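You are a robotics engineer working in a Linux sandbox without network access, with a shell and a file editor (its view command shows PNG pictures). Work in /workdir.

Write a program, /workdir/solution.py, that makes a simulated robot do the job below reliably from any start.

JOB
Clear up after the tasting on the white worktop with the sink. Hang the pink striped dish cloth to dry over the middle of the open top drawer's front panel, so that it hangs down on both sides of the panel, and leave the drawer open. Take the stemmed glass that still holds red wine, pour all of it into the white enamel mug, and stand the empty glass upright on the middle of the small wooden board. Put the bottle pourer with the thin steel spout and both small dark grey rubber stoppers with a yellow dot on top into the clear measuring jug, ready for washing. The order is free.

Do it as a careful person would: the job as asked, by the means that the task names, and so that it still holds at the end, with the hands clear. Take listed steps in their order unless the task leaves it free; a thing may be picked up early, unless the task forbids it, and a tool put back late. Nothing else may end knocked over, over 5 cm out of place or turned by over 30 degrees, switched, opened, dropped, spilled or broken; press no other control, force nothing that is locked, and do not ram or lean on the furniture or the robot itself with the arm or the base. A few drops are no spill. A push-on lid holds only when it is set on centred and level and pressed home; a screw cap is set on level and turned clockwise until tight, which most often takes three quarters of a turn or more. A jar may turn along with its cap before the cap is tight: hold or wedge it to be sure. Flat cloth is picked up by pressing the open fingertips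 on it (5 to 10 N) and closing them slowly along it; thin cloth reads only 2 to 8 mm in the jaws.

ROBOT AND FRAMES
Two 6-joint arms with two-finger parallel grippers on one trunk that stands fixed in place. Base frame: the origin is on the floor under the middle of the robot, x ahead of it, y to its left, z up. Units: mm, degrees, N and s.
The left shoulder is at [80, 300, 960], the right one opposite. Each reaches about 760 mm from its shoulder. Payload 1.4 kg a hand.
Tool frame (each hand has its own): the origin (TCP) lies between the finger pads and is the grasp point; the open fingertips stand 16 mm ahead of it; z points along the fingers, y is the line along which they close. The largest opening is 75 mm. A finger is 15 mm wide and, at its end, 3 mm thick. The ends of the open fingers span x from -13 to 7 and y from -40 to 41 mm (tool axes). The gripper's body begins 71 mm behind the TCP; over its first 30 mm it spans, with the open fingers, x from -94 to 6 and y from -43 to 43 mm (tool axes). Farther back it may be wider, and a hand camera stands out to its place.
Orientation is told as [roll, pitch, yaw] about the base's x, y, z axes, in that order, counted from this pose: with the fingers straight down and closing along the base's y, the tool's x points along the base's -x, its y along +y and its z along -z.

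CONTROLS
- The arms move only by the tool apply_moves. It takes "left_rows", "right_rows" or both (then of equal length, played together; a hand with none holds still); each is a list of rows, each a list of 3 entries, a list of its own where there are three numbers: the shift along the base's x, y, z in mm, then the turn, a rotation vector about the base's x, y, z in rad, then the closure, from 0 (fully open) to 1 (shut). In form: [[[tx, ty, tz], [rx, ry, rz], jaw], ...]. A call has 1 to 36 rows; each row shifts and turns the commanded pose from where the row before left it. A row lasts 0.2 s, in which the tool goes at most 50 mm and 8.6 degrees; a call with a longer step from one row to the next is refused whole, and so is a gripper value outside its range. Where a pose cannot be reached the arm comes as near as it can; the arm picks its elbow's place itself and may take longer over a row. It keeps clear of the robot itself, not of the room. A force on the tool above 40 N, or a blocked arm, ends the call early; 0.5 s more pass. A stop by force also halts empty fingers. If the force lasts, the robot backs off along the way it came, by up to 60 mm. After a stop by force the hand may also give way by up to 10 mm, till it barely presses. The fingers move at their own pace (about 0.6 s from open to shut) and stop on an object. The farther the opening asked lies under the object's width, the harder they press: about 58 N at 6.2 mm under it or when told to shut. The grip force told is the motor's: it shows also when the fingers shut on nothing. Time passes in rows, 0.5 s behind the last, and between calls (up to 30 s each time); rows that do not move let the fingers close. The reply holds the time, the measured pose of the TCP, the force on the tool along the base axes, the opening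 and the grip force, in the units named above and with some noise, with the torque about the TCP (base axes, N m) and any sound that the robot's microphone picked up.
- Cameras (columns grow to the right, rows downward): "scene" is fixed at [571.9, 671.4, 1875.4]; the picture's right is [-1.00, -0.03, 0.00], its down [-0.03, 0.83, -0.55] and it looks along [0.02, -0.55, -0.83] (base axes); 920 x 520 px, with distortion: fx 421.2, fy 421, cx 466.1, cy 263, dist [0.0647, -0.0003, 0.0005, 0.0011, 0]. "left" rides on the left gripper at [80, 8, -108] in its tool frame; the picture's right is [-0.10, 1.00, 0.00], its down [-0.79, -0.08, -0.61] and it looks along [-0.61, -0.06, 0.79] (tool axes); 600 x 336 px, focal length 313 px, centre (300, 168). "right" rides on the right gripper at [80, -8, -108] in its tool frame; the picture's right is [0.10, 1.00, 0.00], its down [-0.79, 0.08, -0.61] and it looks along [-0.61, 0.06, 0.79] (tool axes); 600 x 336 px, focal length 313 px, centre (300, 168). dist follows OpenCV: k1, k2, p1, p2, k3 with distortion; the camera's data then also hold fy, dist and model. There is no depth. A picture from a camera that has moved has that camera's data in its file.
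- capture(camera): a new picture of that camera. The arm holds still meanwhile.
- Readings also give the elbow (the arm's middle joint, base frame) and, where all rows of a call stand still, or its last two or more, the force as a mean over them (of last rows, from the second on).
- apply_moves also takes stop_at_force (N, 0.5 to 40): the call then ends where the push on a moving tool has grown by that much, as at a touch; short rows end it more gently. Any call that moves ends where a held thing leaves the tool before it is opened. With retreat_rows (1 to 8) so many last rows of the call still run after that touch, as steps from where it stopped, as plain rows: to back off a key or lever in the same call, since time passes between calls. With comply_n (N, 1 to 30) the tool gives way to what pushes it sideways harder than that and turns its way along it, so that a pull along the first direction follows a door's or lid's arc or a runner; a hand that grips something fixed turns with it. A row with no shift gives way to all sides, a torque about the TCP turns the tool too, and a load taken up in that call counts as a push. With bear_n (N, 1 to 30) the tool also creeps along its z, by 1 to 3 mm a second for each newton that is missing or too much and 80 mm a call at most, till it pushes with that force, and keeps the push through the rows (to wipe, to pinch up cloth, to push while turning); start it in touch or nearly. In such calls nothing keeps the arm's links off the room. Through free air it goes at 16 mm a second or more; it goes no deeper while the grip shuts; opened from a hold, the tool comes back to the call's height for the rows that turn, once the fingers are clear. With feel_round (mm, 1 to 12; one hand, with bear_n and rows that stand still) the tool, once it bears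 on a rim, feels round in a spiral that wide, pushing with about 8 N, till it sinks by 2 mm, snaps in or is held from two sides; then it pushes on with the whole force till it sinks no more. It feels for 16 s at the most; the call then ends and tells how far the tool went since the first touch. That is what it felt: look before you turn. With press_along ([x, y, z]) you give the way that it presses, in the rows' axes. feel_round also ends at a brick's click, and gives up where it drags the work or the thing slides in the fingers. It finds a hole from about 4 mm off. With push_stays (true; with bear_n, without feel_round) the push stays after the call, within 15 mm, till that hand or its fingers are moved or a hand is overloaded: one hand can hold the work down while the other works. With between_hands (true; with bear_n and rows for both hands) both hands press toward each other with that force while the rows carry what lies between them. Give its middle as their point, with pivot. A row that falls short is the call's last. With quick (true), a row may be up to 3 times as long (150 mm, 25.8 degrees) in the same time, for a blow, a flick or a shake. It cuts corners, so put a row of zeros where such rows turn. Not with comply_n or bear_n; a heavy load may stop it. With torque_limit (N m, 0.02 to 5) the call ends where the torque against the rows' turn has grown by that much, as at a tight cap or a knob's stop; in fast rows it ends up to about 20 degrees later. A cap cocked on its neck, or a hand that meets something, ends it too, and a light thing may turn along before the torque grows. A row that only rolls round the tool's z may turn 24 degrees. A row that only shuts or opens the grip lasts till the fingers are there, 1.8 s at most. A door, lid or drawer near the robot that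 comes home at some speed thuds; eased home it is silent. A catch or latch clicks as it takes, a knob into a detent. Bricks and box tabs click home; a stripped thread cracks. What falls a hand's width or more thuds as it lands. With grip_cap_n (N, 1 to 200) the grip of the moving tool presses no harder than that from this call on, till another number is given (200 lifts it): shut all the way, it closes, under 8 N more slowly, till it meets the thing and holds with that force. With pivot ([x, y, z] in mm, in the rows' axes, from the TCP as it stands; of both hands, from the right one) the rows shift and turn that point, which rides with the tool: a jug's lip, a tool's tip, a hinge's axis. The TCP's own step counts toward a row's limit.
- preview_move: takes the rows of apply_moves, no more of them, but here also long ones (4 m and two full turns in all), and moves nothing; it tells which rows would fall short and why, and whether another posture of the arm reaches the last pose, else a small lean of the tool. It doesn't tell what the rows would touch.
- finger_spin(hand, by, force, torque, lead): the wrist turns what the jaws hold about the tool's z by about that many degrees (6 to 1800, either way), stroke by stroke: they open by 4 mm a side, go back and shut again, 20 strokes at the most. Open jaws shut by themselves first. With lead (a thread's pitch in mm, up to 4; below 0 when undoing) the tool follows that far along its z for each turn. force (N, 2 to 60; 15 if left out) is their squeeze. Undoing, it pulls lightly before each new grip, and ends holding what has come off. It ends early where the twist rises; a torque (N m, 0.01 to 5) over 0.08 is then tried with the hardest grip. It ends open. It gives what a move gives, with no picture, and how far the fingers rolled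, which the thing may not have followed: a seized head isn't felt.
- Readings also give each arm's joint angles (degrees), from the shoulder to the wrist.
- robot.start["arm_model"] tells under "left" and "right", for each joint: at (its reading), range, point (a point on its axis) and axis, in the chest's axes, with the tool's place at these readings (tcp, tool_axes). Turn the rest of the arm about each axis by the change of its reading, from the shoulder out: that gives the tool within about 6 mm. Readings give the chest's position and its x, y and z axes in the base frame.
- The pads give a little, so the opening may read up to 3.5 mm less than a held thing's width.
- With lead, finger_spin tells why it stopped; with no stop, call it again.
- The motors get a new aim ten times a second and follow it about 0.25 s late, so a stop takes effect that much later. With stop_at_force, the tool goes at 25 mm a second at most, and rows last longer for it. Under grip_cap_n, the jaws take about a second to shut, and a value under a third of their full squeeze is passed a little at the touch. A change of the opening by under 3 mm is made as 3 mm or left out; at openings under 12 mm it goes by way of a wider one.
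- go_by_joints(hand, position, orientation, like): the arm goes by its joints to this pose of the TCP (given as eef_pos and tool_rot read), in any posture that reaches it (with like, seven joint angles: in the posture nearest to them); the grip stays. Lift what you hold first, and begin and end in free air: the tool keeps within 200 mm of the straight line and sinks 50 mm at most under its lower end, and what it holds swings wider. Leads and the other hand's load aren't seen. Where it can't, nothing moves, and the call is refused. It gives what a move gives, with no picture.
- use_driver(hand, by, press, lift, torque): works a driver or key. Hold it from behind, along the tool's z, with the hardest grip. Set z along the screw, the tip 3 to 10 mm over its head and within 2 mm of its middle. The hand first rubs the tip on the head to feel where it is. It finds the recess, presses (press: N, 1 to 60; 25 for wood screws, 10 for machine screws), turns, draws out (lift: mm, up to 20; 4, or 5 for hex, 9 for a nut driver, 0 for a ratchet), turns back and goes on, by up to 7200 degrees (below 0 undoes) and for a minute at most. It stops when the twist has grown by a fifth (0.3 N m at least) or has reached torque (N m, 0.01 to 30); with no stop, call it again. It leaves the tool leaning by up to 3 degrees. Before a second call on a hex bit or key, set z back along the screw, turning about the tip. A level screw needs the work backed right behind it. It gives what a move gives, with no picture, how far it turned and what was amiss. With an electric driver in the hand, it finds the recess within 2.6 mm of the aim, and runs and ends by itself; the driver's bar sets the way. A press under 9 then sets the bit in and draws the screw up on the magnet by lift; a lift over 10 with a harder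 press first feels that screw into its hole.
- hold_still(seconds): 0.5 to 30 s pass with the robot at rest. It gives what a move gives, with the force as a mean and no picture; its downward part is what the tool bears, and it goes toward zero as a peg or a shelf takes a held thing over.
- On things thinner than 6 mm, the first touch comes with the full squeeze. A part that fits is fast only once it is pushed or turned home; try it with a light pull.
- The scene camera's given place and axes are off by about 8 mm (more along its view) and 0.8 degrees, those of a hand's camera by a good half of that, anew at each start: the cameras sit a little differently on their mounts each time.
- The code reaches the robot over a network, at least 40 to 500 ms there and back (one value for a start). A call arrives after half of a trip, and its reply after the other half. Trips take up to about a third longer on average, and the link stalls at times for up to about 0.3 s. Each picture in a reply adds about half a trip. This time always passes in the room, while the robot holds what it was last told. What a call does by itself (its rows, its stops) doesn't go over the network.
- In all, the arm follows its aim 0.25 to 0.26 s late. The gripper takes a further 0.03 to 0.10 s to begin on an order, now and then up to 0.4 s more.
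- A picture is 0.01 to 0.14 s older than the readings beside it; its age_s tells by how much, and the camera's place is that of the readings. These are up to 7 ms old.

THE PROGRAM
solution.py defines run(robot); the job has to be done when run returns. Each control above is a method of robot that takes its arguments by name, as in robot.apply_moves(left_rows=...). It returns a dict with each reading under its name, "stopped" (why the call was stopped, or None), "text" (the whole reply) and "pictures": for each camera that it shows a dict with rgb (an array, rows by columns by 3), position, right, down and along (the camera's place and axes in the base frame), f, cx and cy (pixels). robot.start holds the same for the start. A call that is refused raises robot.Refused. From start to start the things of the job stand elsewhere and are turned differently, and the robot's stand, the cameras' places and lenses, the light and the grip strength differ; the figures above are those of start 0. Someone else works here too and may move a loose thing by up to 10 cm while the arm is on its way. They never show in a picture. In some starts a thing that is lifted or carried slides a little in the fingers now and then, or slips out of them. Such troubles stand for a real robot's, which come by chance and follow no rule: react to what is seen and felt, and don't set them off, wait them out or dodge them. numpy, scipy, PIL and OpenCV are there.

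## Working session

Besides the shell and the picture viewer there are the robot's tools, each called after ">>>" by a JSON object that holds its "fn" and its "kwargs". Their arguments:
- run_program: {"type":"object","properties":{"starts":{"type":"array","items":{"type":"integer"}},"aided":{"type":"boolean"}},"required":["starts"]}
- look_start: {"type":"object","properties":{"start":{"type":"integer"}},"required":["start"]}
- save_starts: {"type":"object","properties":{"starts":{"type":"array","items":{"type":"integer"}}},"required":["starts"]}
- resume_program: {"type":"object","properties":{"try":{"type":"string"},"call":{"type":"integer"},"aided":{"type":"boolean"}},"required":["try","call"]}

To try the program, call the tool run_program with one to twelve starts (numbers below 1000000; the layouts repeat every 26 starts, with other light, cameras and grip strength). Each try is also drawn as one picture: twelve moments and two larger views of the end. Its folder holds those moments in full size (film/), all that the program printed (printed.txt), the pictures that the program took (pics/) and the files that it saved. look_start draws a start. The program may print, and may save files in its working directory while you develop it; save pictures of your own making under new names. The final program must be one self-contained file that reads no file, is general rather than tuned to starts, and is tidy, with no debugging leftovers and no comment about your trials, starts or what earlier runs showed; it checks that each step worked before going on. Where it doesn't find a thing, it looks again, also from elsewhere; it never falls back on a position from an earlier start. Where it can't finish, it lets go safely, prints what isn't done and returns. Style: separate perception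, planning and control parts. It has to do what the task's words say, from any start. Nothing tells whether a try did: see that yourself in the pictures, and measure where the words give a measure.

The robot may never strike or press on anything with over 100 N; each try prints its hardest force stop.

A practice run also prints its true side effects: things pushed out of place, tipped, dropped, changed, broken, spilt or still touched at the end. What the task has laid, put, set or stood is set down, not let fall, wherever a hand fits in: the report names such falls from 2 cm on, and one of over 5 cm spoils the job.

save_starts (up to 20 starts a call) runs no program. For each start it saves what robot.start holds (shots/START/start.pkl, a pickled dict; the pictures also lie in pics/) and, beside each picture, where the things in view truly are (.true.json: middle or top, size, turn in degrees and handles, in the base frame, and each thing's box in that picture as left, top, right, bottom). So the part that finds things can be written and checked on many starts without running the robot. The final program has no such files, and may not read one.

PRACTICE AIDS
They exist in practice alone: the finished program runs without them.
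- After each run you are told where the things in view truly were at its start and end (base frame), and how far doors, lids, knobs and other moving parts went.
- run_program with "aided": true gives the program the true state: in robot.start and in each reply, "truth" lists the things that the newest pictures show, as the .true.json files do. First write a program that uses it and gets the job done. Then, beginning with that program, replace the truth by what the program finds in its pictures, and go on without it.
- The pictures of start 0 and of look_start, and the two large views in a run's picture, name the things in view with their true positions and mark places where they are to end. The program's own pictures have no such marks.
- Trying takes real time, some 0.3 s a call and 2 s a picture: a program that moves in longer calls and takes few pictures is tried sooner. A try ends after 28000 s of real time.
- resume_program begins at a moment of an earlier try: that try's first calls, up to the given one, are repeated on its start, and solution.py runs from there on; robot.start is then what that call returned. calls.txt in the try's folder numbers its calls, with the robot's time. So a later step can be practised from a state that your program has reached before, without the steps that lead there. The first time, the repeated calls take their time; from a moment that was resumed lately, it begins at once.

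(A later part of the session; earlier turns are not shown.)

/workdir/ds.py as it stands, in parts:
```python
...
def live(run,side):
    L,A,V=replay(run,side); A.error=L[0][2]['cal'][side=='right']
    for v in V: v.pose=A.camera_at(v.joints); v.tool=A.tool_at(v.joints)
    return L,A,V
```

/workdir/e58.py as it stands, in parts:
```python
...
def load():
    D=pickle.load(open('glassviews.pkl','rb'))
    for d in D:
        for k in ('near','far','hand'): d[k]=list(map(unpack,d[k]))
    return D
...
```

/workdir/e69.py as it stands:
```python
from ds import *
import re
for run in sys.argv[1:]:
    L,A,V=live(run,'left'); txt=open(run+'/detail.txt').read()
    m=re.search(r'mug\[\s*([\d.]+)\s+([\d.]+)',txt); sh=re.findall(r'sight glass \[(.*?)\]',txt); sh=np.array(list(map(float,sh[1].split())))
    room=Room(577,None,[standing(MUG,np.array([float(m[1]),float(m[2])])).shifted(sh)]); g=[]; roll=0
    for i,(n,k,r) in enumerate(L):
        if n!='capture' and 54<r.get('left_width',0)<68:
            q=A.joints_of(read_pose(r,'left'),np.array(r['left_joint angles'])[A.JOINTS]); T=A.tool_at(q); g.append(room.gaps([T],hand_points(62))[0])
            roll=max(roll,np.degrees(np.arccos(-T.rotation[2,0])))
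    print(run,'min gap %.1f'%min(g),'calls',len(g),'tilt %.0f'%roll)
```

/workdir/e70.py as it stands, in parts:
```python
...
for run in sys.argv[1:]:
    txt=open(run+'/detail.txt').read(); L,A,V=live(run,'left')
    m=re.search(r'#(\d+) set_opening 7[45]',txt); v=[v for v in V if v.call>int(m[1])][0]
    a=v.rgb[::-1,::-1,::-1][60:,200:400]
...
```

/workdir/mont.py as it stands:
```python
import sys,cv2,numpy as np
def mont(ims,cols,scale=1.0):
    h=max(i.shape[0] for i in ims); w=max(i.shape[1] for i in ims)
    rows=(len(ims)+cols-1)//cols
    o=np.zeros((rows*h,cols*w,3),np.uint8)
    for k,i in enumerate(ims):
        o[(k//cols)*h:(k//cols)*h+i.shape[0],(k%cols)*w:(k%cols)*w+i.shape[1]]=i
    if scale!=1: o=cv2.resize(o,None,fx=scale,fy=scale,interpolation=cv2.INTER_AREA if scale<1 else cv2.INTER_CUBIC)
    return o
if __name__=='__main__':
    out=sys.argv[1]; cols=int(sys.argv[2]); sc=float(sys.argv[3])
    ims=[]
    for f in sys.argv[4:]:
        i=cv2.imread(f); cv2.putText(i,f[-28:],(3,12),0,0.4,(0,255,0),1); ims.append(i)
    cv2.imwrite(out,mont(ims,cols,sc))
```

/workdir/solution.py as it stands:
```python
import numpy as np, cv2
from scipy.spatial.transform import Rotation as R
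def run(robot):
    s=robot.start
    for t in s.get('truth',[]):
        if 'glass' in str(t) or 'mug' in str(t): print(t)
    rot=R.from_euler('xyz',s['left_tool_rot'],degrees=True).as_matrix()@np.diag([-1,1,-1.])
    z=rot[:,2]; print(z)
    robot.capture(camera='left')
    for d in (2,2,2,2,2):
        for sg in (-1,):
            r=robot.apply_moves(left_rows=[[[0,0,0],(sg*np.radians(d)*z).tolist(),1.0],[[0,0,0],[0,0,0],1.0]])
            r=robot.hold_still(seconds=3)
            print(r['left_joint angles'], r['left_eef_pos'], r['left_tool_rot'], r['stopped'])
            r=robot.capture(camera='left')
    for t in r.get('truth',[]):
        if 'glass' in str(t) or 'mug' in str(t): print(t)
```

View /workdir/v/a.png

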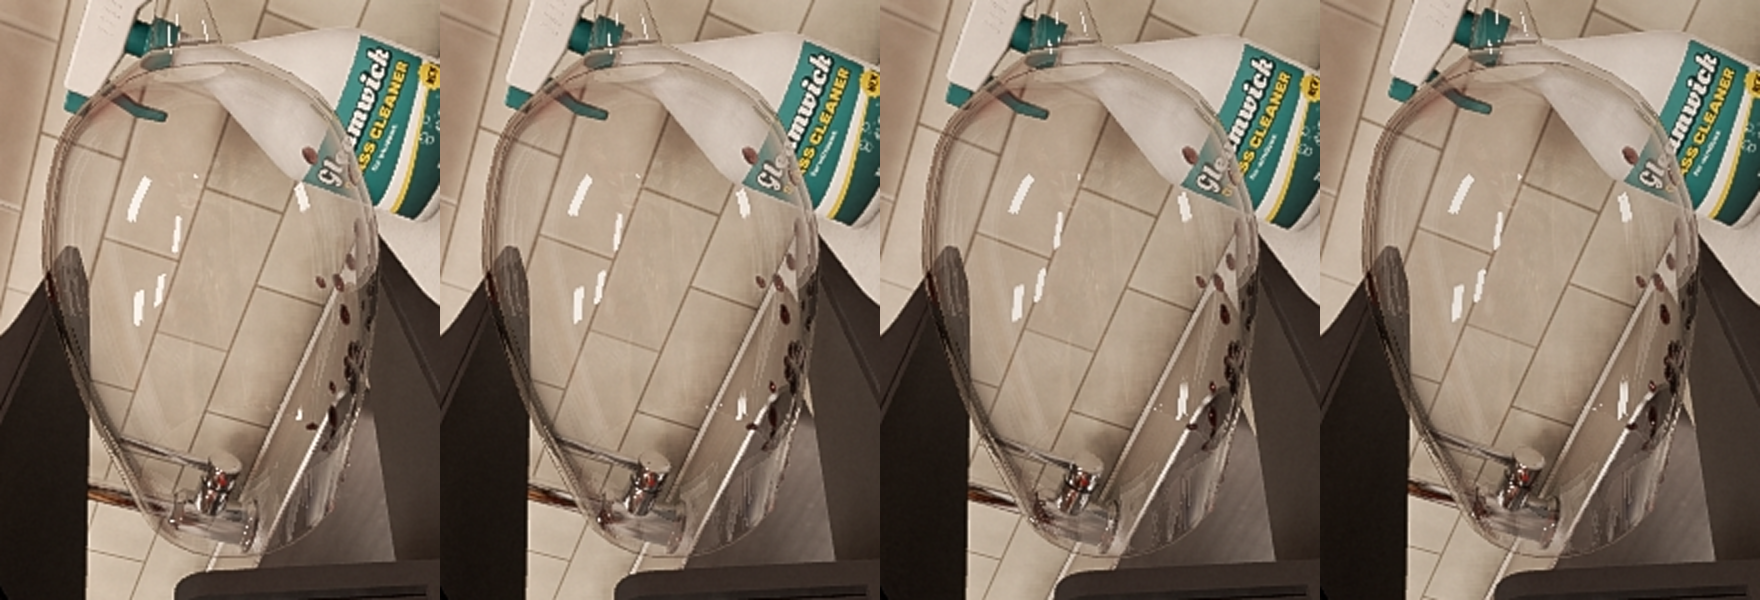

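```bash
cd /workdir && python3 - <<'E'
import pickle,numpy as np
L=pickle.load(open('runs/028_start324/log.pkl','rb'))
print(type(L),len(L))
L=L if isinstance(L,list) else L[0]
for i in range(60,82):
    n,k,r=L[i]
    print(i,n,len(k.get('left_rows',[])),np.round(r.get('left_joint angles',[0])[-1]),k.get('seconds'))
E
cat ds.py | head -40
```

```text
<class 'list'> 169
60 apply_moves 20 28.0 None
61 capture 0 0 None
62 capture 0 0 None
63 apply_moves 9 43.0 None
64 apply_moves 9 58.0 None
65 apply_moves 9 68.0 None
66 hold_still 0 68.0 0.8
67 apply_moves 9 78.0 None
68 hold_still 0 78.0 0.8
69 apply_moves 9 88.0 None
70 hold_still 0 88.0 0.8
71 apply_moves 9 98.0 None
72 hold_still 0 98.0 0.8
73 apply_moves 7 104.0 None
74 hold_still 0 104.0 0.8
75 apply_moves 6 109.0 None
76 apply_moves 5 110.0 None
77 hold_still 0 110.0 0.8
78 apply_moves 6 114.0 None
79 hold_still 0 114.0 0.8
80 hold_still 0 114.0 3.0
81 apply_moves 26 29.0 None
import pickle,glob,sys,time,numpy as np,cv2
from lib import *
from mont import mont
np.set_printoptions(precision=1,suppress=True,linewidth=190)
def replay(run,side,upto=None):
    L=pickle.load(open(run+'/log.pkl','rb')); A=ArmModel(L[0][2],side); V=[]; last=L[0][2]
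    for i,(n,k,r) in enumerate(L[:upto]):
        if side+'_width' in r: last=r
        if n=='capture' and k['camera']==side:
            p=r['pictures'][side]; q=A.joints_of_picture(p,np.array(last[side+'_joint angles'])[A.JOINTS])
            v=View(p,q,A.camera_at(q)); v.call=i; v.width=last[side+'_width']; v.truth=r.get('truth')
            for part in gripper_parts(v.width): v.hide(A.tool_at(q).to_world(part),3)
            V.append(v)
    return L,A,V
def truth(L):
    T={}
    for t in L[0][2]['truth']: T.setdefault(t['name'],[]).append(np.array(t['centre'],float))
    return dict(glass=T['used tasting glass'][0],mug=T['enamel mug'][0]-[16,0,0],board=T['wooden box lid'][0],stoppers=sorted(T['vacuum stopper'],key=lambda c:c[1]),pourer=T['bottle pourer'][0],jug=T['measuring jug'][0]-[0,15,0],cloth=T['dish cloth'][0],drawer=T['top drawer'][0])
RUNS=sorted(glob.glob('runs/010_*'))
def stage1(run,side):
    import os
    L,A,V=replay(run,side); f=f'{run}/cal_{side}.pkl'
    if os.path.exists(f):
        A.error,tips=pickle.load(open(f,'rb'))
        for v in V: v.pose=A.camera_at(v.joints)
    else:
        tips=calibrate_arm(A,V); pickle.dump((A.error,tips),open(f,'wb'))
    return L,A,V,tips
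def draw(v,things,z=2):
    im=cv2.resize(v.rgb[...,::-1],None,fx=z,fy=z,interpolation=cv2.INTER_CUBIC)
    for t in things:
        P,D=t.shape.outline(t.pose.to_local(v.pose.position)[None])
        for u in v.project(t.pose.to_world(P[0])): cv2.circle(im,tuple(np.round((u+.5)*z-.5).astype(int)),1,(0,255,0),-1)
    return np.ascontiguousarray(im[::-1,::-1])
def stage2(run,side):
    L,A,V=replay(run,side); A.error=pickle.load(open(run+'/cal2.pkl','rb'))[side=='right']
    for v in V: v.pose=A.camera_at(v.joints)
    return L,A,V
def live(run,side):
    L,A,V=replay(run,side); A.error=L[0][2]['cal'][side=='right']
```

```bash
cd /workdir && python3 - <<'E'
import pickle,numpy as np,json
L=pickle.load(open('runs/028_start324/log.pkl','rb'))
rows=[L[i][1]['left_rows'] for i in (63,64,65,67,69,71,73,75,76,78)]
open('solution.py','w').write('''
ROWS=%s
def run(robot):
    for rows in ROWS:
        robot.apply_moves(left_rows=rows)
        robot.capture(camera='left'); robot.capture(camera='right')
'''%json.dumps(rows))
E
```

```text
(no output)
```

>>> {"fn": "resume_program", "kwargs": {"try": "028_start324", "call": 62}}

```text
start 324: the program ran to its end; ended at 159 s after 30 calls; force stops 0; side effects: used glass tipped; used glass is still touched; picture: runs/032_start324/film.png
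truly, at the start (base frame, mm): dish cloth middle [721.0, -199.0, 911.0], its own corners [[563.0, -354.0, 907.0], [865.0, -357.0, 911.0], [873.0, -53.0, 911.0], [571.0, -51.0, 910.0]], 100% lying open; used tasting glass middle [650.0, 200.0, 986.0], turned 0.0 degrees; enamel mug middle [785.0, 190.0, 950.0], turned 0.0 degrees; wooden box lid middle [689.0, 46.0, 915.0], turned 85.0 degrees; vacuum stopper middle [610.0, 280.0, 927.0], turned 0.0 degrees; measuring jug middle [626.0, 475.0, 984.0], turned 90.0 degrees; vacuum stopper middle [610.0, 340.0, 927.0], turned 0.0 degrees; bottle pourer middle [687.0, 310.0, 948.0], turned 0.0 degrees; top drawer middle [674.0, -209.0, 787.0], slid to 150.0 (shut 0.0, open 475.0); opened wine bottle middle [355.0, -665.0, 1030.0], turned 180.0 degrees; opened wine bottle middle [245.0, -665.0, 1030.0], turned 180.0 degrees
truly, at the end (base frame, mm): dish cloth middle [465.0, -205.0, 821.0], its own corners [[428.0, -341.0, 729.0], [535.0, -296.0, 768.0], [527.0, -155.0, 768.0], [420.0, -77.0, 771.0]], 29% lying open; used tasting glass middle [752.0, 119.0, 1103.0], turned -12.0 degrees; enamel mug middle [785.0, 190.0, 950.0], turned 0.0 degrees; wooden box lid middle [689.0, 46.0, 915.0], turned 85.0 degrees; vacuum stopper middle [610.0, 280.0, 927.0], turned 0.0 degrees; measuring jug middle [626.0, 475.0, 984.0], turned 90.0 degrees; vacuum stopper middle [610.0, 340.0, 927.0], turned 0.0 degrees; bottle pourer middle [687.0, 310.0, 948.0], turned 0.0 degrees; spray bottle trigger middle [1085.0, 157.0, 1135.0], turned to -0.0 degrees (shut 0.0, open 20.0); top drawer middle [674.0, -209.0, 787.0], slid to 150.0 (shut 0.0, open 475.0); spray bottle middle [1085.0, 120.0, 1045.0], turned -90.0 degrees; sponge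 middle [1085.0, -30.0, 926.0]
truly, parts that move: top drawer slides from 0 (shut) to 475 (open) mm: 150 at the start, 150 to 150 on the way, 150 at the end; kettle switch turns from 0 (shut) to 14 (open) degrees: 0 at the start, 0 to 0 on the way, 0 at the end; second drawer slides from 0 (shut) to 475 (open) mm: 0 at the start, 0 to 0 on the way, 0 at the end; spray bottle trigger turns from 0 (shut) to 20 (open) degrees: -0 at the start, -0 to -0 on the way, -0 at the end
```

```bash
cd /workdir && python3 - <<'E'
import cv2,glob,numpy as np
from mont import mont
fs=sorted(glob.glob('runs/032_start324/pics/*left.png'))
print(len(fs))
ims=[cv2.resize(cv2.imread(f)[10:310,170:430],None,fx=1.4,fy=1.4,interpolation=cv2.INTER_CUBIC) for f in fs[-10:]]
cv2.imwrite('v/a.png',mont(ims,5))
E
```

```text
10
```

View /workdir/v/a.png

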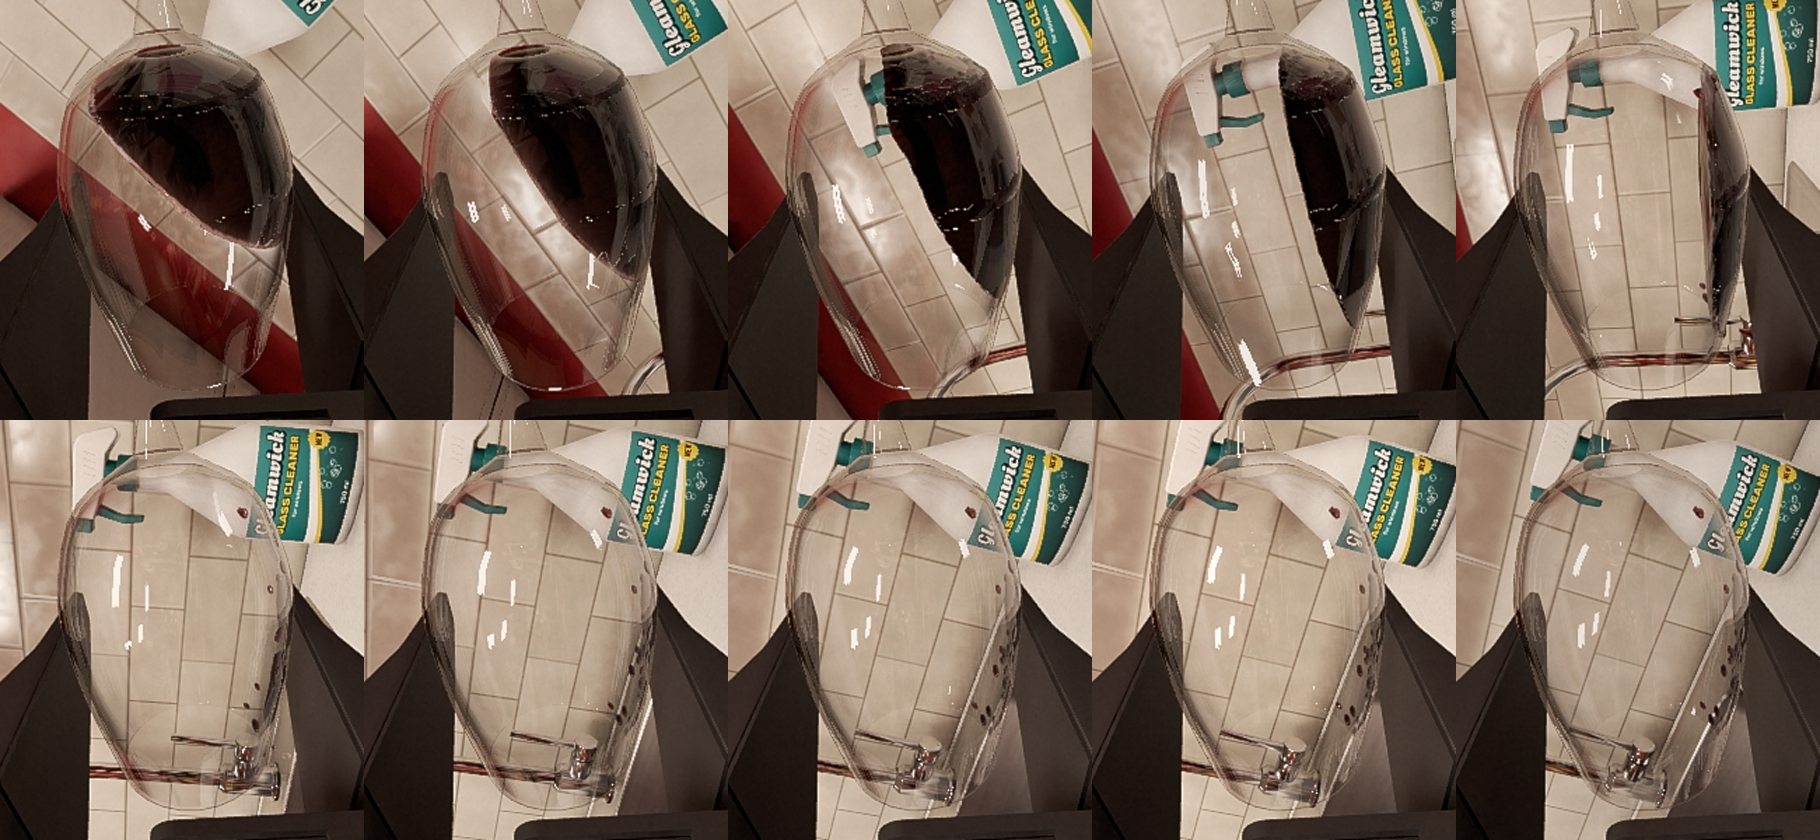

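```bash
cd /workdir && cat > solution.py <<'E'
import numpy as np, cv2
from scipy.spatial.transform import Rotation as R
def run(robot):
    s=robot.start
    rot=R.from_euler('xyz',s['left_tool_rot'],degrees=True).as_matrix()@np.diag([-1,1,-1.])
    a=-rot[:,0]*[1,1,0]; a/=np.linalg.norm(a); print(a)
    robot.capture(camera='left')
    for amp,per in ((6,1),(10,1),(10,2),(16,1)):
        rows=[]
        for i in range(8):
            rows+=[[(-amp/per*a).tolist(),[0,0,0],1.0]]*per+[[(amp/per*a).tolist(),[0,0,0],1.0]]*per
        r=robot.apply_moves(left_rows=rows)
        print(r['time'],r['left_joint angles'], r['left_eef_pos'], r['left_tool_rot'], r['stopped'])
        r=robot.capture(camera='left')
    robot.capture(camera='right')
E
```

```text
(no output)
```

>>> {"fn": "resume_program", "kwargs": {"try": "028_start324", "call": 80}}

```text
start 324: the program ran to its end; ended at 189 s after 10 calls; force stops 0; side effects: used glass tipped; used glass is still touched; picture: runs/033_start324/film.png
truly, at the start (base frame, mm): dish cloth middle [721.0, -199.0, 911.0], its own corners [[563.0, -354.0, 907.0], [865.0, -357.0, 911.0], [873.0, -53.0, 911.0], [571.0, -51.0, 910.0]], 100% lying open; used tasting glass middle [650.0, 200.0, 986.0], turned 0.0 degrees; enamel mug middle [785.0, 190.0, 950.0], turned 0.0 degrees; wooden box lid middle [689.0, 46.0, 915.0], turned 85.0 degrees; vacuum stopper middle [610.0, 280.0, 927.0], turned 0.0 degrees; measuring jug middle [626.0, 475.0, 984.0], turned 90.0 degrees; vacuum stopper middle [610.0, 340.0, 927.0], turned 0.0 degrees; bottle pourer middle [687.0, 310.0, 948.0], turned 0.0 degrees; top drawer middle [674.0, -209.0, 787.0], slid to 150.0 (shut 0.0, open 475.0); opened wine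 bottle middle [355.0, -665.0, 1030.0], turned 180.0 degrees; opened wine bottle middle [245.0, -665.0, 1030.0], turned 180.0 degrees
truly, at the end (base frame, mm): dish cloth middle [465.0, -205.0, 821.0], its own corners [[428.0, -341.0, 729.0], [535.0, -296.0, 768.0], [527.0, -155.0, 768.0], [420.0, -77.0, 771.0]], 29% lying open; used tasting glass middle [751.0, 121.0, 1107.0], turned -12.0 degrees; enamel mug middle [785.0, 190.0, 950.0], turned 0.0 degrees; wooden box lid middle [689.0, 46.0, 915.0], turned 85.0 degrees; vacuum stopper middle [610.0, 280.0, 927.0], turned 0.0 degrees; measuring jug middle [626.0, 475.0, 984.0], turned 90.0 degrees; vacuum stopper middle [610.0, 340.0, 927.0], turned 0.0 degrees; bottle pourer middle [687.0, 310.0, 948.0], turned 0.0 degrees; spray bottle trigger middle [1085.0, 157.0, 1135.0], turned to -0.0 degrees (shut 0.0, open 20.0); top drawer middle [674.0, -209.0, 787.0], slid to 150.0 (shut 0.0, open 475.0); spray bottle middle [1085.0, 120.0, 1045.0], turned -90.0 degrees; sponge middle [1085.0, -30.0, 926.0]
truly, parts that move: top drawer slides from 0 (shut) to 475 (open) mm: 150 at the start, 150 to 150 on the way, 150 at the end; spray bottle trigger turns from 0 (shut) to 20 (open) degrees: -0 at the start, -0 to -0 on the way, -0 at the end
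[ 0.22325012  0.97476119 -0.        ]
173.4 [8.0, 57.1, 0.0, 55.9, -22.7, 85.0, 113.6] [772.1, 144.5, 1079.2] [-89.7, 23.6, 77.1] None
177.5 [8.1, 57.0, 0.0, 56.0, -22.9, 84.9, 113.6] [771.6, 143.8, 1081.0] [-89.9, 23.6, 76.9] None
184.8 [8.1, 56.9, 0.0, 55.9, -22.9, 85.0, 113.6] [771.3, 143.4, 1081.9] [-90.0, 23.6, 76.9] None
188.9 [8.0, 56.7, 0.0, 56.3, -23.1, 84.9, 113.6] [771.1, 145.1, 1082.3] [-90.1, 23.6, 76.9] None
```

```bash
cd /workdir && cat > e71.py <<'E'
import cv2,glob,sys,numpy as np
from mont import mont
fs=sorted(glob.glob(sys.argv[1]+'/pics/*left.png'))[-int(sys.argv[2]):]
ims=[cv2.resize(cv2.imread(f)[10:310,190:410],None,fx=1.7,fy=1.7,interpolation=cv2.INTER_CUBIC) for f in fs]
cv2.imwrite('v/a.png',mont(ims,5))
E
python3 e71.py runs/033_start324 5
```

```text
(no output)
```

View /workdir/v/a.png

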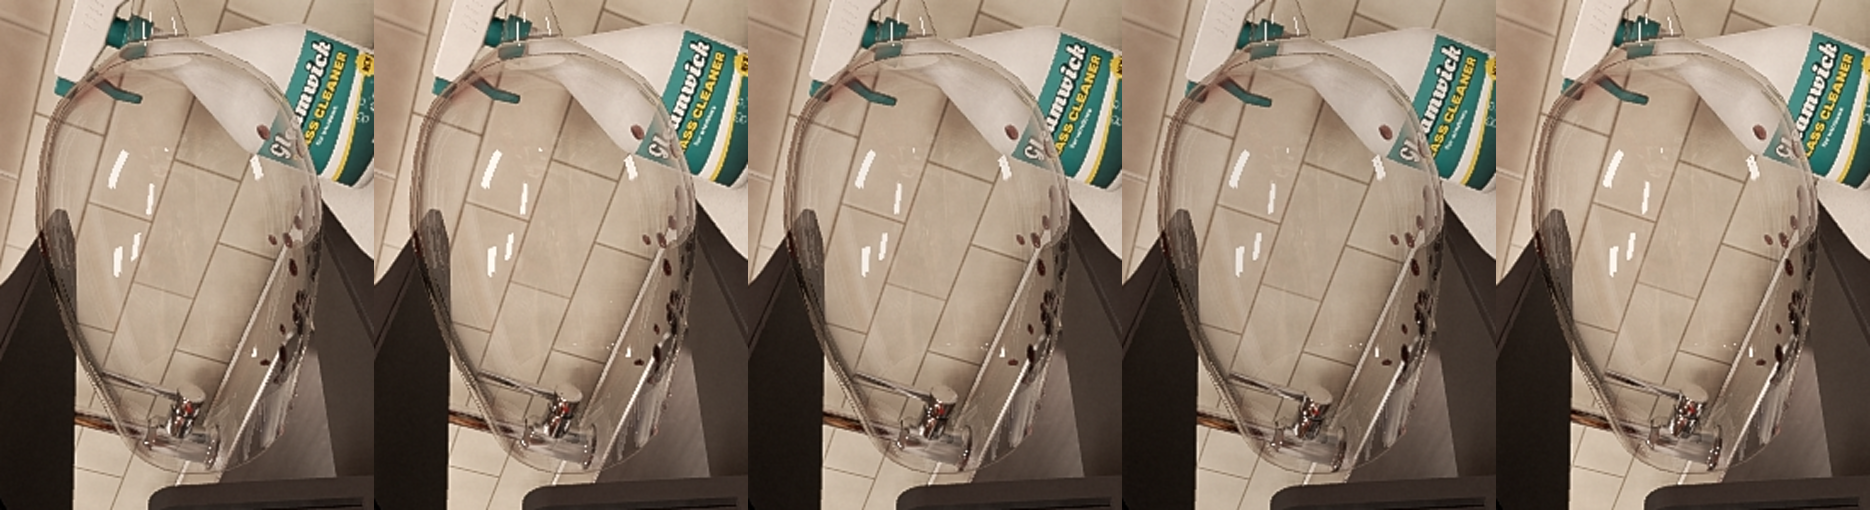

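```bash
cd /workdir && python3 - <<'E'
import pickle,numpy as np,json
L=pickle.load(open('runs/028_start324/log.pkl','rb'))
rows=[L[i][1]['left_rows'] for i in (63,64,65,67,69,71,73,75,76,78)]
open('solution.py','w').write('''
import numpy as np
from scipy.spatial.transform import Rotation as R
ROWS=%s
def merge(rows,n):
    P=np.cumsum([[0,0,0]]+[r[0] for r in rows],0); Q=[R.identity()]
    for r in rows: Q.append(R.from_rotvec(r[1])*Q[-1])
    a=np.cumsum([0]+[np.linalg.norm(r[1])+1e-6 for r in rows])
    from scipy.spatial.transform import Slerp
    t=np.linspace(0,a[-1],n+1); q=Slerp(a,R.concatenate(Q))(t); p=np.array([np.interp(t,a,P[:,k]) for k in range(3)]).T
    return [[(p[i+1]-p[i]).tolist(),(q[i+1]*q[i].inv()).as_rotvec().tolist(),1.0] for i in range(n)]
def run(robot):
    for rows in ROWS[:4]:
        robot.apply_moves(left_rows=rows)
    robot.capture(camera='left')
    r=robot.apply_moves(left_rows=merge(sum(ROWS[4:],[]),10))
    print(r['left_joint angles'])
    robot.capture(camera='left')
    robot.hold_still(seconds=3)
    robot.capture(camera='left')
    robot.hold_still(seconds=5)
    robot.capture(camera='left')
'''%json.dumps(rows))
E
```

```text
(no output)
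```

>>> {"fn": "resume_program", "kwargs": {"try": "028_start324", "call": 62}}

```text
start 324: the program ran to its end; ended at 155 s after 11 calls; force stops 0; side effects: used glass tipped; used glass is still touched; picture: runs/034_start324/film.png
truly, at the start (base frame, mm): dish cloth middle [721.0, -199.0, 911.0], its own corners [[563.0, -354.0, 907.0], [865.0, -357.0, 911.0], [873.0, -53.0, 911.0], [571.0, -51.0, 910.0]], 100% lying open; used tasting glass middle [650.0, 200.0, 986.0], turned 0.0 degrees; enamel mug middle [785.0, 190.0, 950.0], turned 0.0 degrees; wooden box lid middle [689.0, 46.0, 915.0], turned 85.0 degrees; vacuum stopper middle [610.0, 280.0, 927.0], turned 0.0 degrees; measuring jug middle [626.0, 475.0, 984.0], turned 90.0 degrees; vacuum stopper middle [610.0, 340.0, 927.0], turned 0.0 degrees; bottle pourer middle [687.0, 310.0, 948.0], turned 0.0 degrees; top drawer middle [674.0, -209.0, 787.0], slid to 150.0 (shut 0.0, open 475.0); opened wine bottle middle [355.0, -665.0, 1030.0], turned 180.0 degrees; opened wine bottle middle [245.0, -665.0, 1030.0], turned 180.0 degrees
truly, at the end (base frame, mm): dish cloth middle [465.0, -205.0, 821.0], its own corners [[428.0, -341.0, 729.0], [535.0, -296.0, 768.0], [527.0, -155.0, 768.0], [420.0, -77.0, 771.0]], 29% lying open; used tasting glass middle [752.0, 120.0, 1103.0], turned -12.0 degrees; enamel mug middle [785.0, 190.0, 950.0], turned 0.0 degrees; wooden box lid middle [689.0, 46.0, 915.0], turned 85.0 degrees; vacuum stopper middle [610.0, 280.0, 927.0], turned 0.0 degrees; measuring jug middle [626.0, 475.0, 984.0], turned 90.0 degrees; vacuum stopper middle [610.0, 340.0, 927.0], turned 0.0 degrees; bottle pourer middle [687.0, 310.0, 948.0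], turned 0.0 degrees; spray bottle trigger middle [1085.0, 157.0, 1135.0], turned to -0.0 degrees (shut 0.0, open 20.0); top drawer middle [674.0, -209.0, 787.0], slid to 150.0 (shut 0.0, open 475.0); spray bottle middle [1085.0, 120.0, 1045.0], turned -90.0 degrees; sponge middle [1085.0, -30.0, 926.0]
truly, parts that move: top drawer slides from 0 (shut) to 475 (open) mm: 150 at the start, 150 to 150 on the way, 150 at the end; spray bottle trigger turns from 0 (shut) to 20 (open) degrees: -0 at the start, -0 to -0 on the way, -0 at the end
[8.0, 57.3, 0.0, 55.9, -22.6, 84.8, 113.6]
```

```bash
cd /workdir && python3 e71.py runs/034_start324 4
```

```text
(no output)
```

View /workdir/v/a.png

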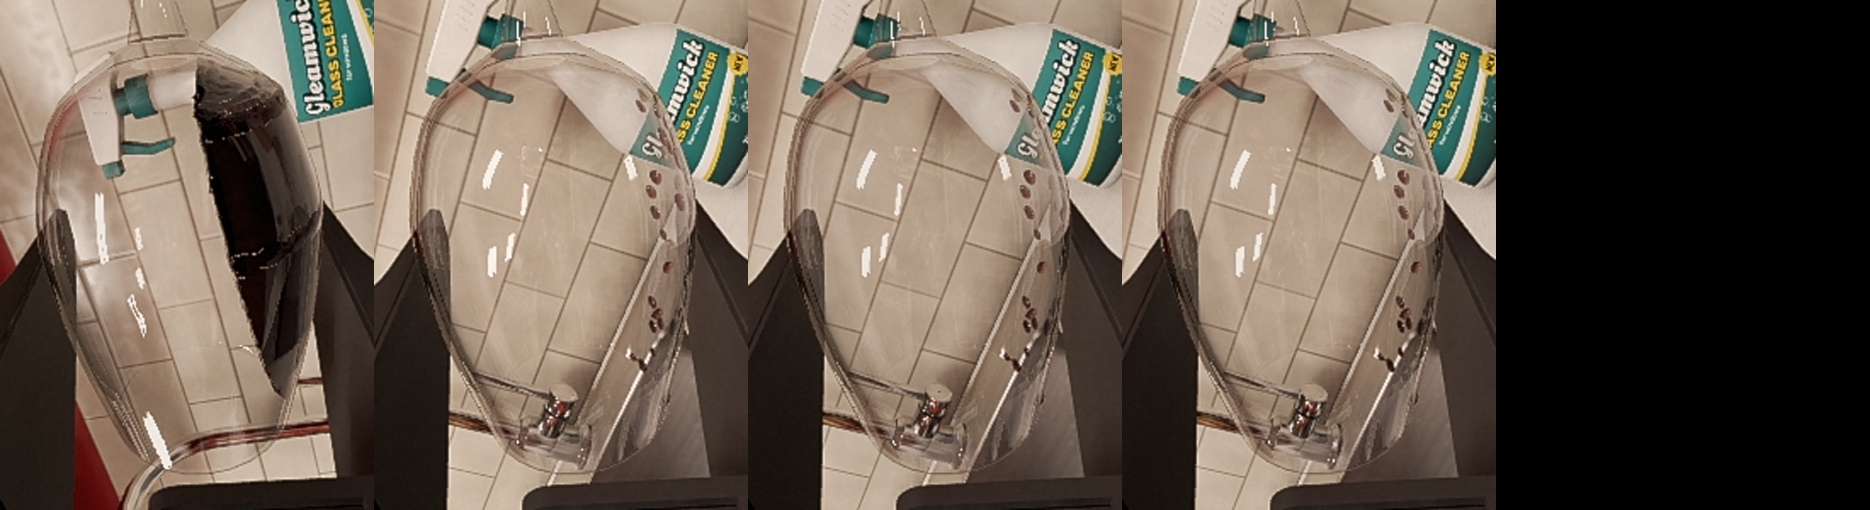

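```bash
cd /workdir && python3 - <<'E'
s=open('solution.py').read()
s=s.replace("""    r=robot.apply_moves(left_rows=merge(sum(ROWS[4:],[]),10))
""","""    rows=merge(sum(ROWS[4:],[]),144)
    for i in range(4):
        r=robot.apply_moves(left_rows=rows[36*i:36*i+36]); robot.capture(camera='left')
""").replace("""    robot.capture(camera='left')
    robot.hold_still(seconds=3)
    robot.capture(camera='left')
""","")
open('solution.py','w').write(s)
E
cat > e72.py <<'E'
from ds import *
import re
ims=[]
for run in sys.argv[1:]:
    txt=open(run+'/detail.txt').read(); L,A,V=live(run,'left')
    m=re.search(r'#(\d+) set_opening 7[45]',txt); v=[v for v in V if v.call<=int(m[1])][-1]
    roll=[r['left_joint angles'][-1] for n,k,r in L if 'left_joint angles' in r]
    a=cv2.resize(np.ascontiguousarray(v.rgb[10:310,190:410,::-1]),None,fx=1.7,fy=1.7,interpolation=cv2.INTER_CUBIC)
    cv2.putText(a,'%s %.0f'%(run[-3:],max(roll,key=abs)),(5,25),0,.8,(0,255,0),2); ims.append(a)
cv2.imwrite('v/b.png',mont(ims,4))
E
python3 e72.py runs/028_*
```

```text
(no output)
```

>>> {"fn": "resume_program", "kwargs": {"try": "028_start324", "call": 62}}

```text
start 324: the program ran to its end; ended at 181 s after 15 calls; force stops 0; side effects: used glass tipped; used glass is still touched; picture: runs/035_start324/film.png
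truly, at the start (base frame, mm): dish cloth middle [721.0, -199.0, 911.0], its own corners [[563.0, -354.0, 907.0], [865.0, -357.0, 911.0], [873.0, -53.0, 911.0], [571.0, -51.0, 910.0]], 100% lying open; used tasting glass middle [650.0, 200.0, 986.0], turned 0.0 degrees; enamel mug middle [785.0, 190.0, 950.0], turned 0.0 degrees; wooden box lid middle [689.0, 46.0, 915.0], turned 85.0 degrees; vacuum stopper middle [610.0, 280.0, 927.0], turned 0.0 degrees; measuring jug middle [626.0, 475.0, 984.0], turned 90.0 degrees; vacuum stopper middle [610.0, 340.0, 927.0], turned 0.0 degrees; bottle pourer middle [687.0, 310.0, 948.0], turned 0.0 degrees; top drawer middle [674.0, -209.0, 787.0], slid to 150.0 (shut 0.0, open 475.0); opened wine bottle middle [355.0, -665.0, 1030.0], turned 180.0 degrees; opened wine bottle middle [245.0, -665.0, 1030.0], turned 180.0 degrees
truly, at the end (base frame, mm): dish cloth middle [465.0, -205.0, 821.0], its own corners [[428.0, -341.0, 729.0], [535.0, -296.0, 768.0], [527.0, -155.0, 768.0], [420.0, -77.0, 771.0]], 29% lying open; used tasting glass middle [753.0, 119.0, 1105.0], turned -12.0 degrees; enamel mug middle [785.0, 190.0, 950.0], turned 0.0 degrees; wooden box lid middle [689.0, 46.0, 915.0], turned 85.0 degrees; vacuum stopper middle [610.0, 280.0, 927.0], turned 0.0 degrees; measuring jug middle [626.0, 475.0, 984.0], turned 90.0 degrees; vacuum stopper middle [610.0, 340.0, 927.0], turned 0.0 degrees; bottle pourer middle [687.0, 310.0, 948.0], turned 0.0 degrees; spray bottle trigger middle [1085.0, 157.0, 1135.0], turned to -0.0 degrees (shut 0.0, open 20.0); top drawer middle [674.0, -209.0, 787.0], slid to 150.0 (shut 0.0, open 475.0); spray bottle middle [1085.0, 120.0, 1045.0], turned -90.0 degrees; sponge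 middle [1085.0, -30.0, 926.0]
truly, parts that move: top drawer slides from 0 (shut) to 475 (open) mm: 150 at the start, 150 to 150 on the way, 150 at the end; spray bottle trigger turns from 0 (shut) to 20 (open) degrees: -0 at the start, -0 to -0 on the way, -0 at the end
[8.0, 57.3, 0.0, 55.0, -21.5, 84.6, 113.3]
```

View /workdir/v/b.png

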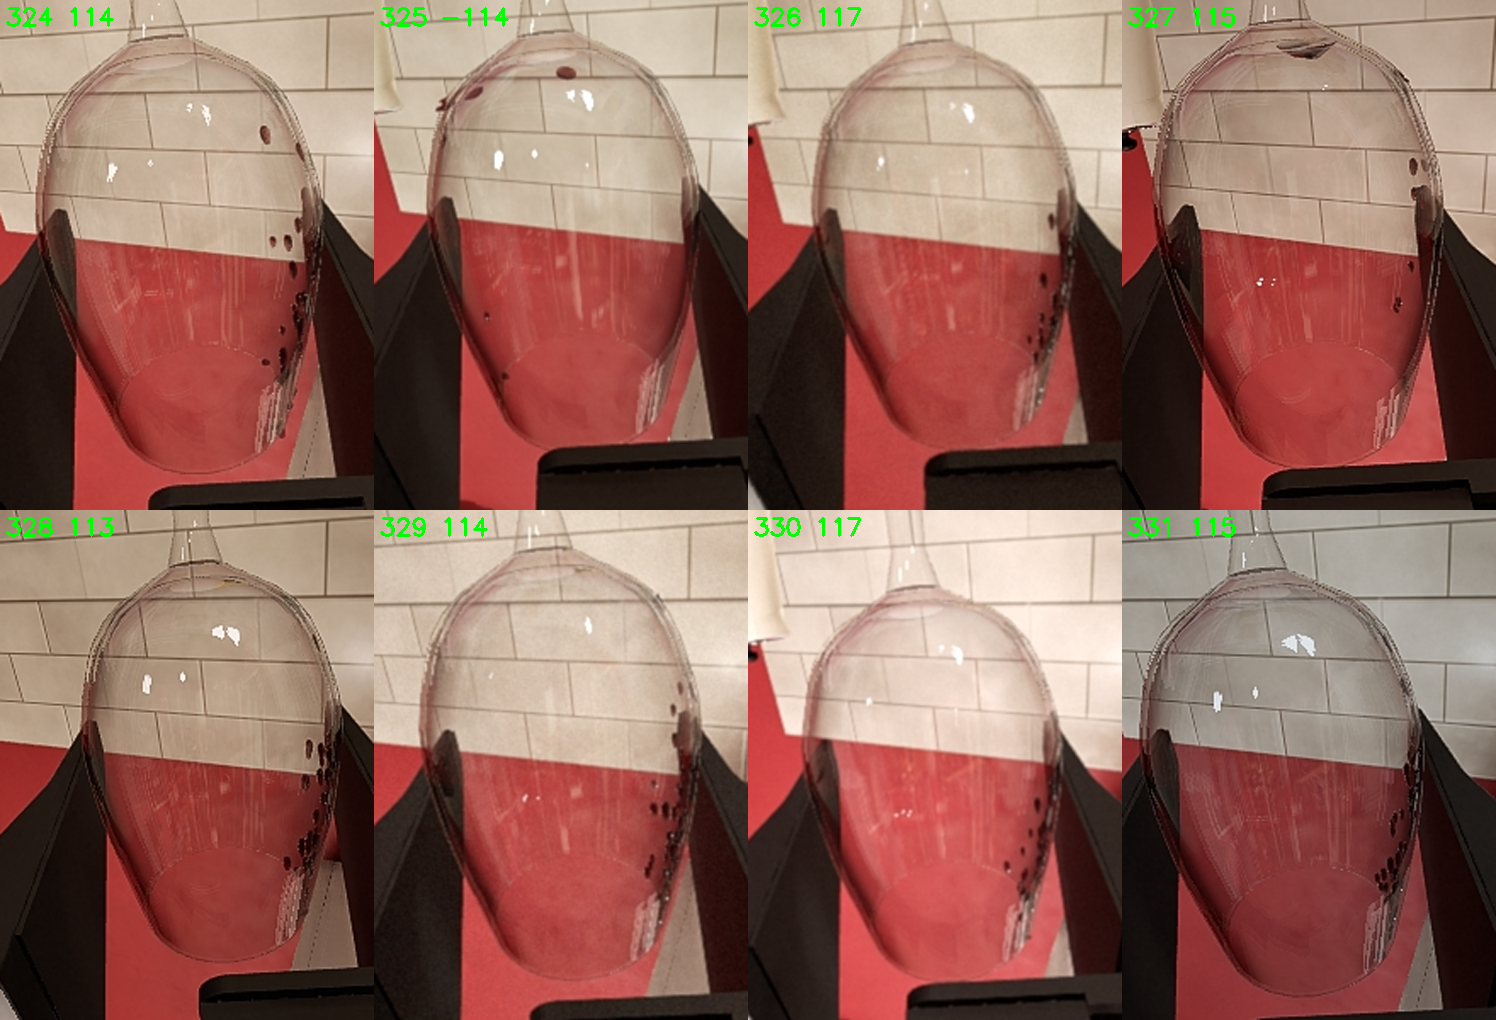

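```bash
cd /workdir && python3 e71.py runs/035_start324 5; python3 e69.py runs/028_*
```

```text
runs/028_start324 min gap 12.0 calls 26 tilt 115
runs/028_start325 min gap 11.4 calls 28 tilt 119
runs/028_start326 min gap 9.9 calls 28 tilt 119
runs/028_start327 min gap 12.8 calls 29 tilt 119
runs/028_start328 min gap 12.2 calls 26 tilt 115
runs/028_start329 min gap 10.6 calls 26 tilt 115
runs/028_start330 min gap 11.4 calls 28 tilt 119
runs/028_start331 min gap 13.5 calls 26 tilt 115
```

View /workdir/v/a.png

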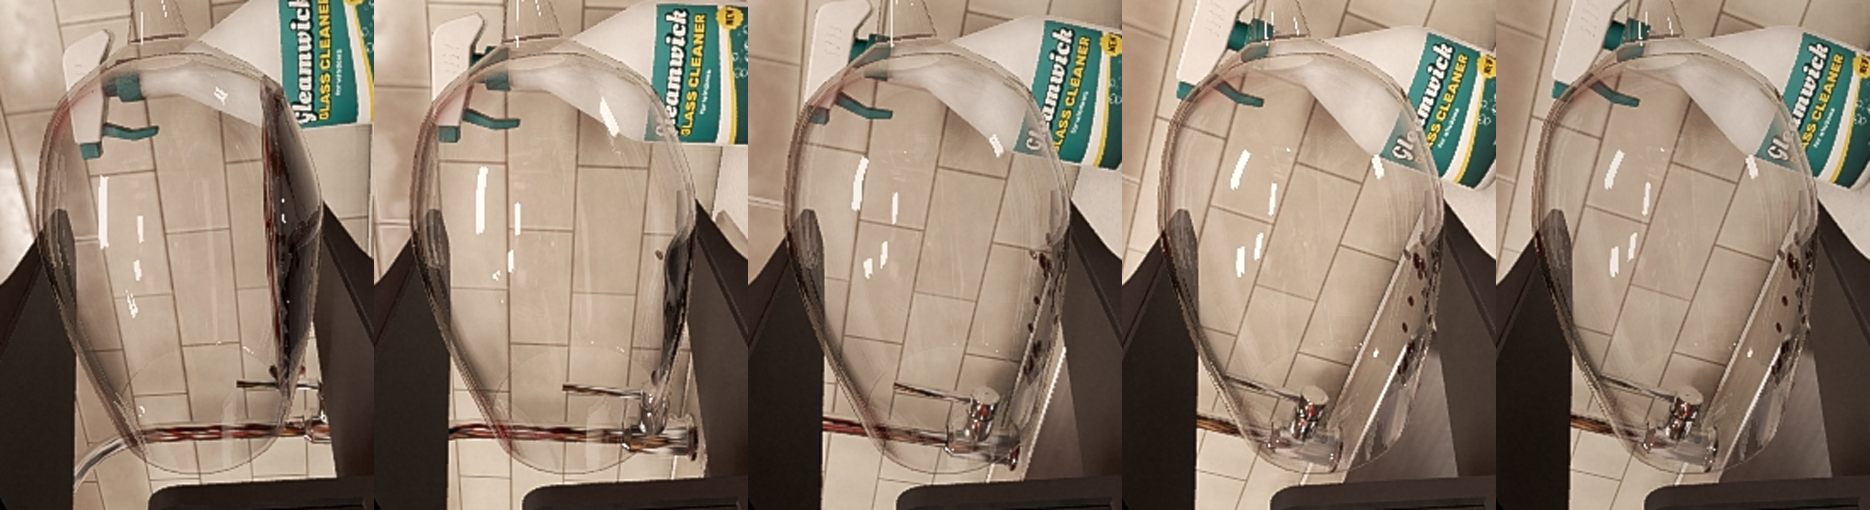

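```bash
cd /workdir && python3 - <<'E'
from ds import *
import re
run='runs/028_start327'
txt=open(run+'/detail.txt').read(); L,A,V=live(run,'left')
m=re.search(r'#(\d+) set_opening 7[45]',txt); k=int(m[1])
vs=[v for v in V if v.call<=k][-3:]+[v for v in V if v.call>k][:2]
print([v.call for v in vs])
cv2.imwrite('v/a.png',mont([cv2.resize(np.ascontiguousarray(v.rgb[0:320,170:430,::-1]),None,fx=1.5,fy=1.5,interpolation=cv2.INTER_CUBIC) for v in vs],5))
E
```

```text
[58, 60, 86, 92, 95]
```

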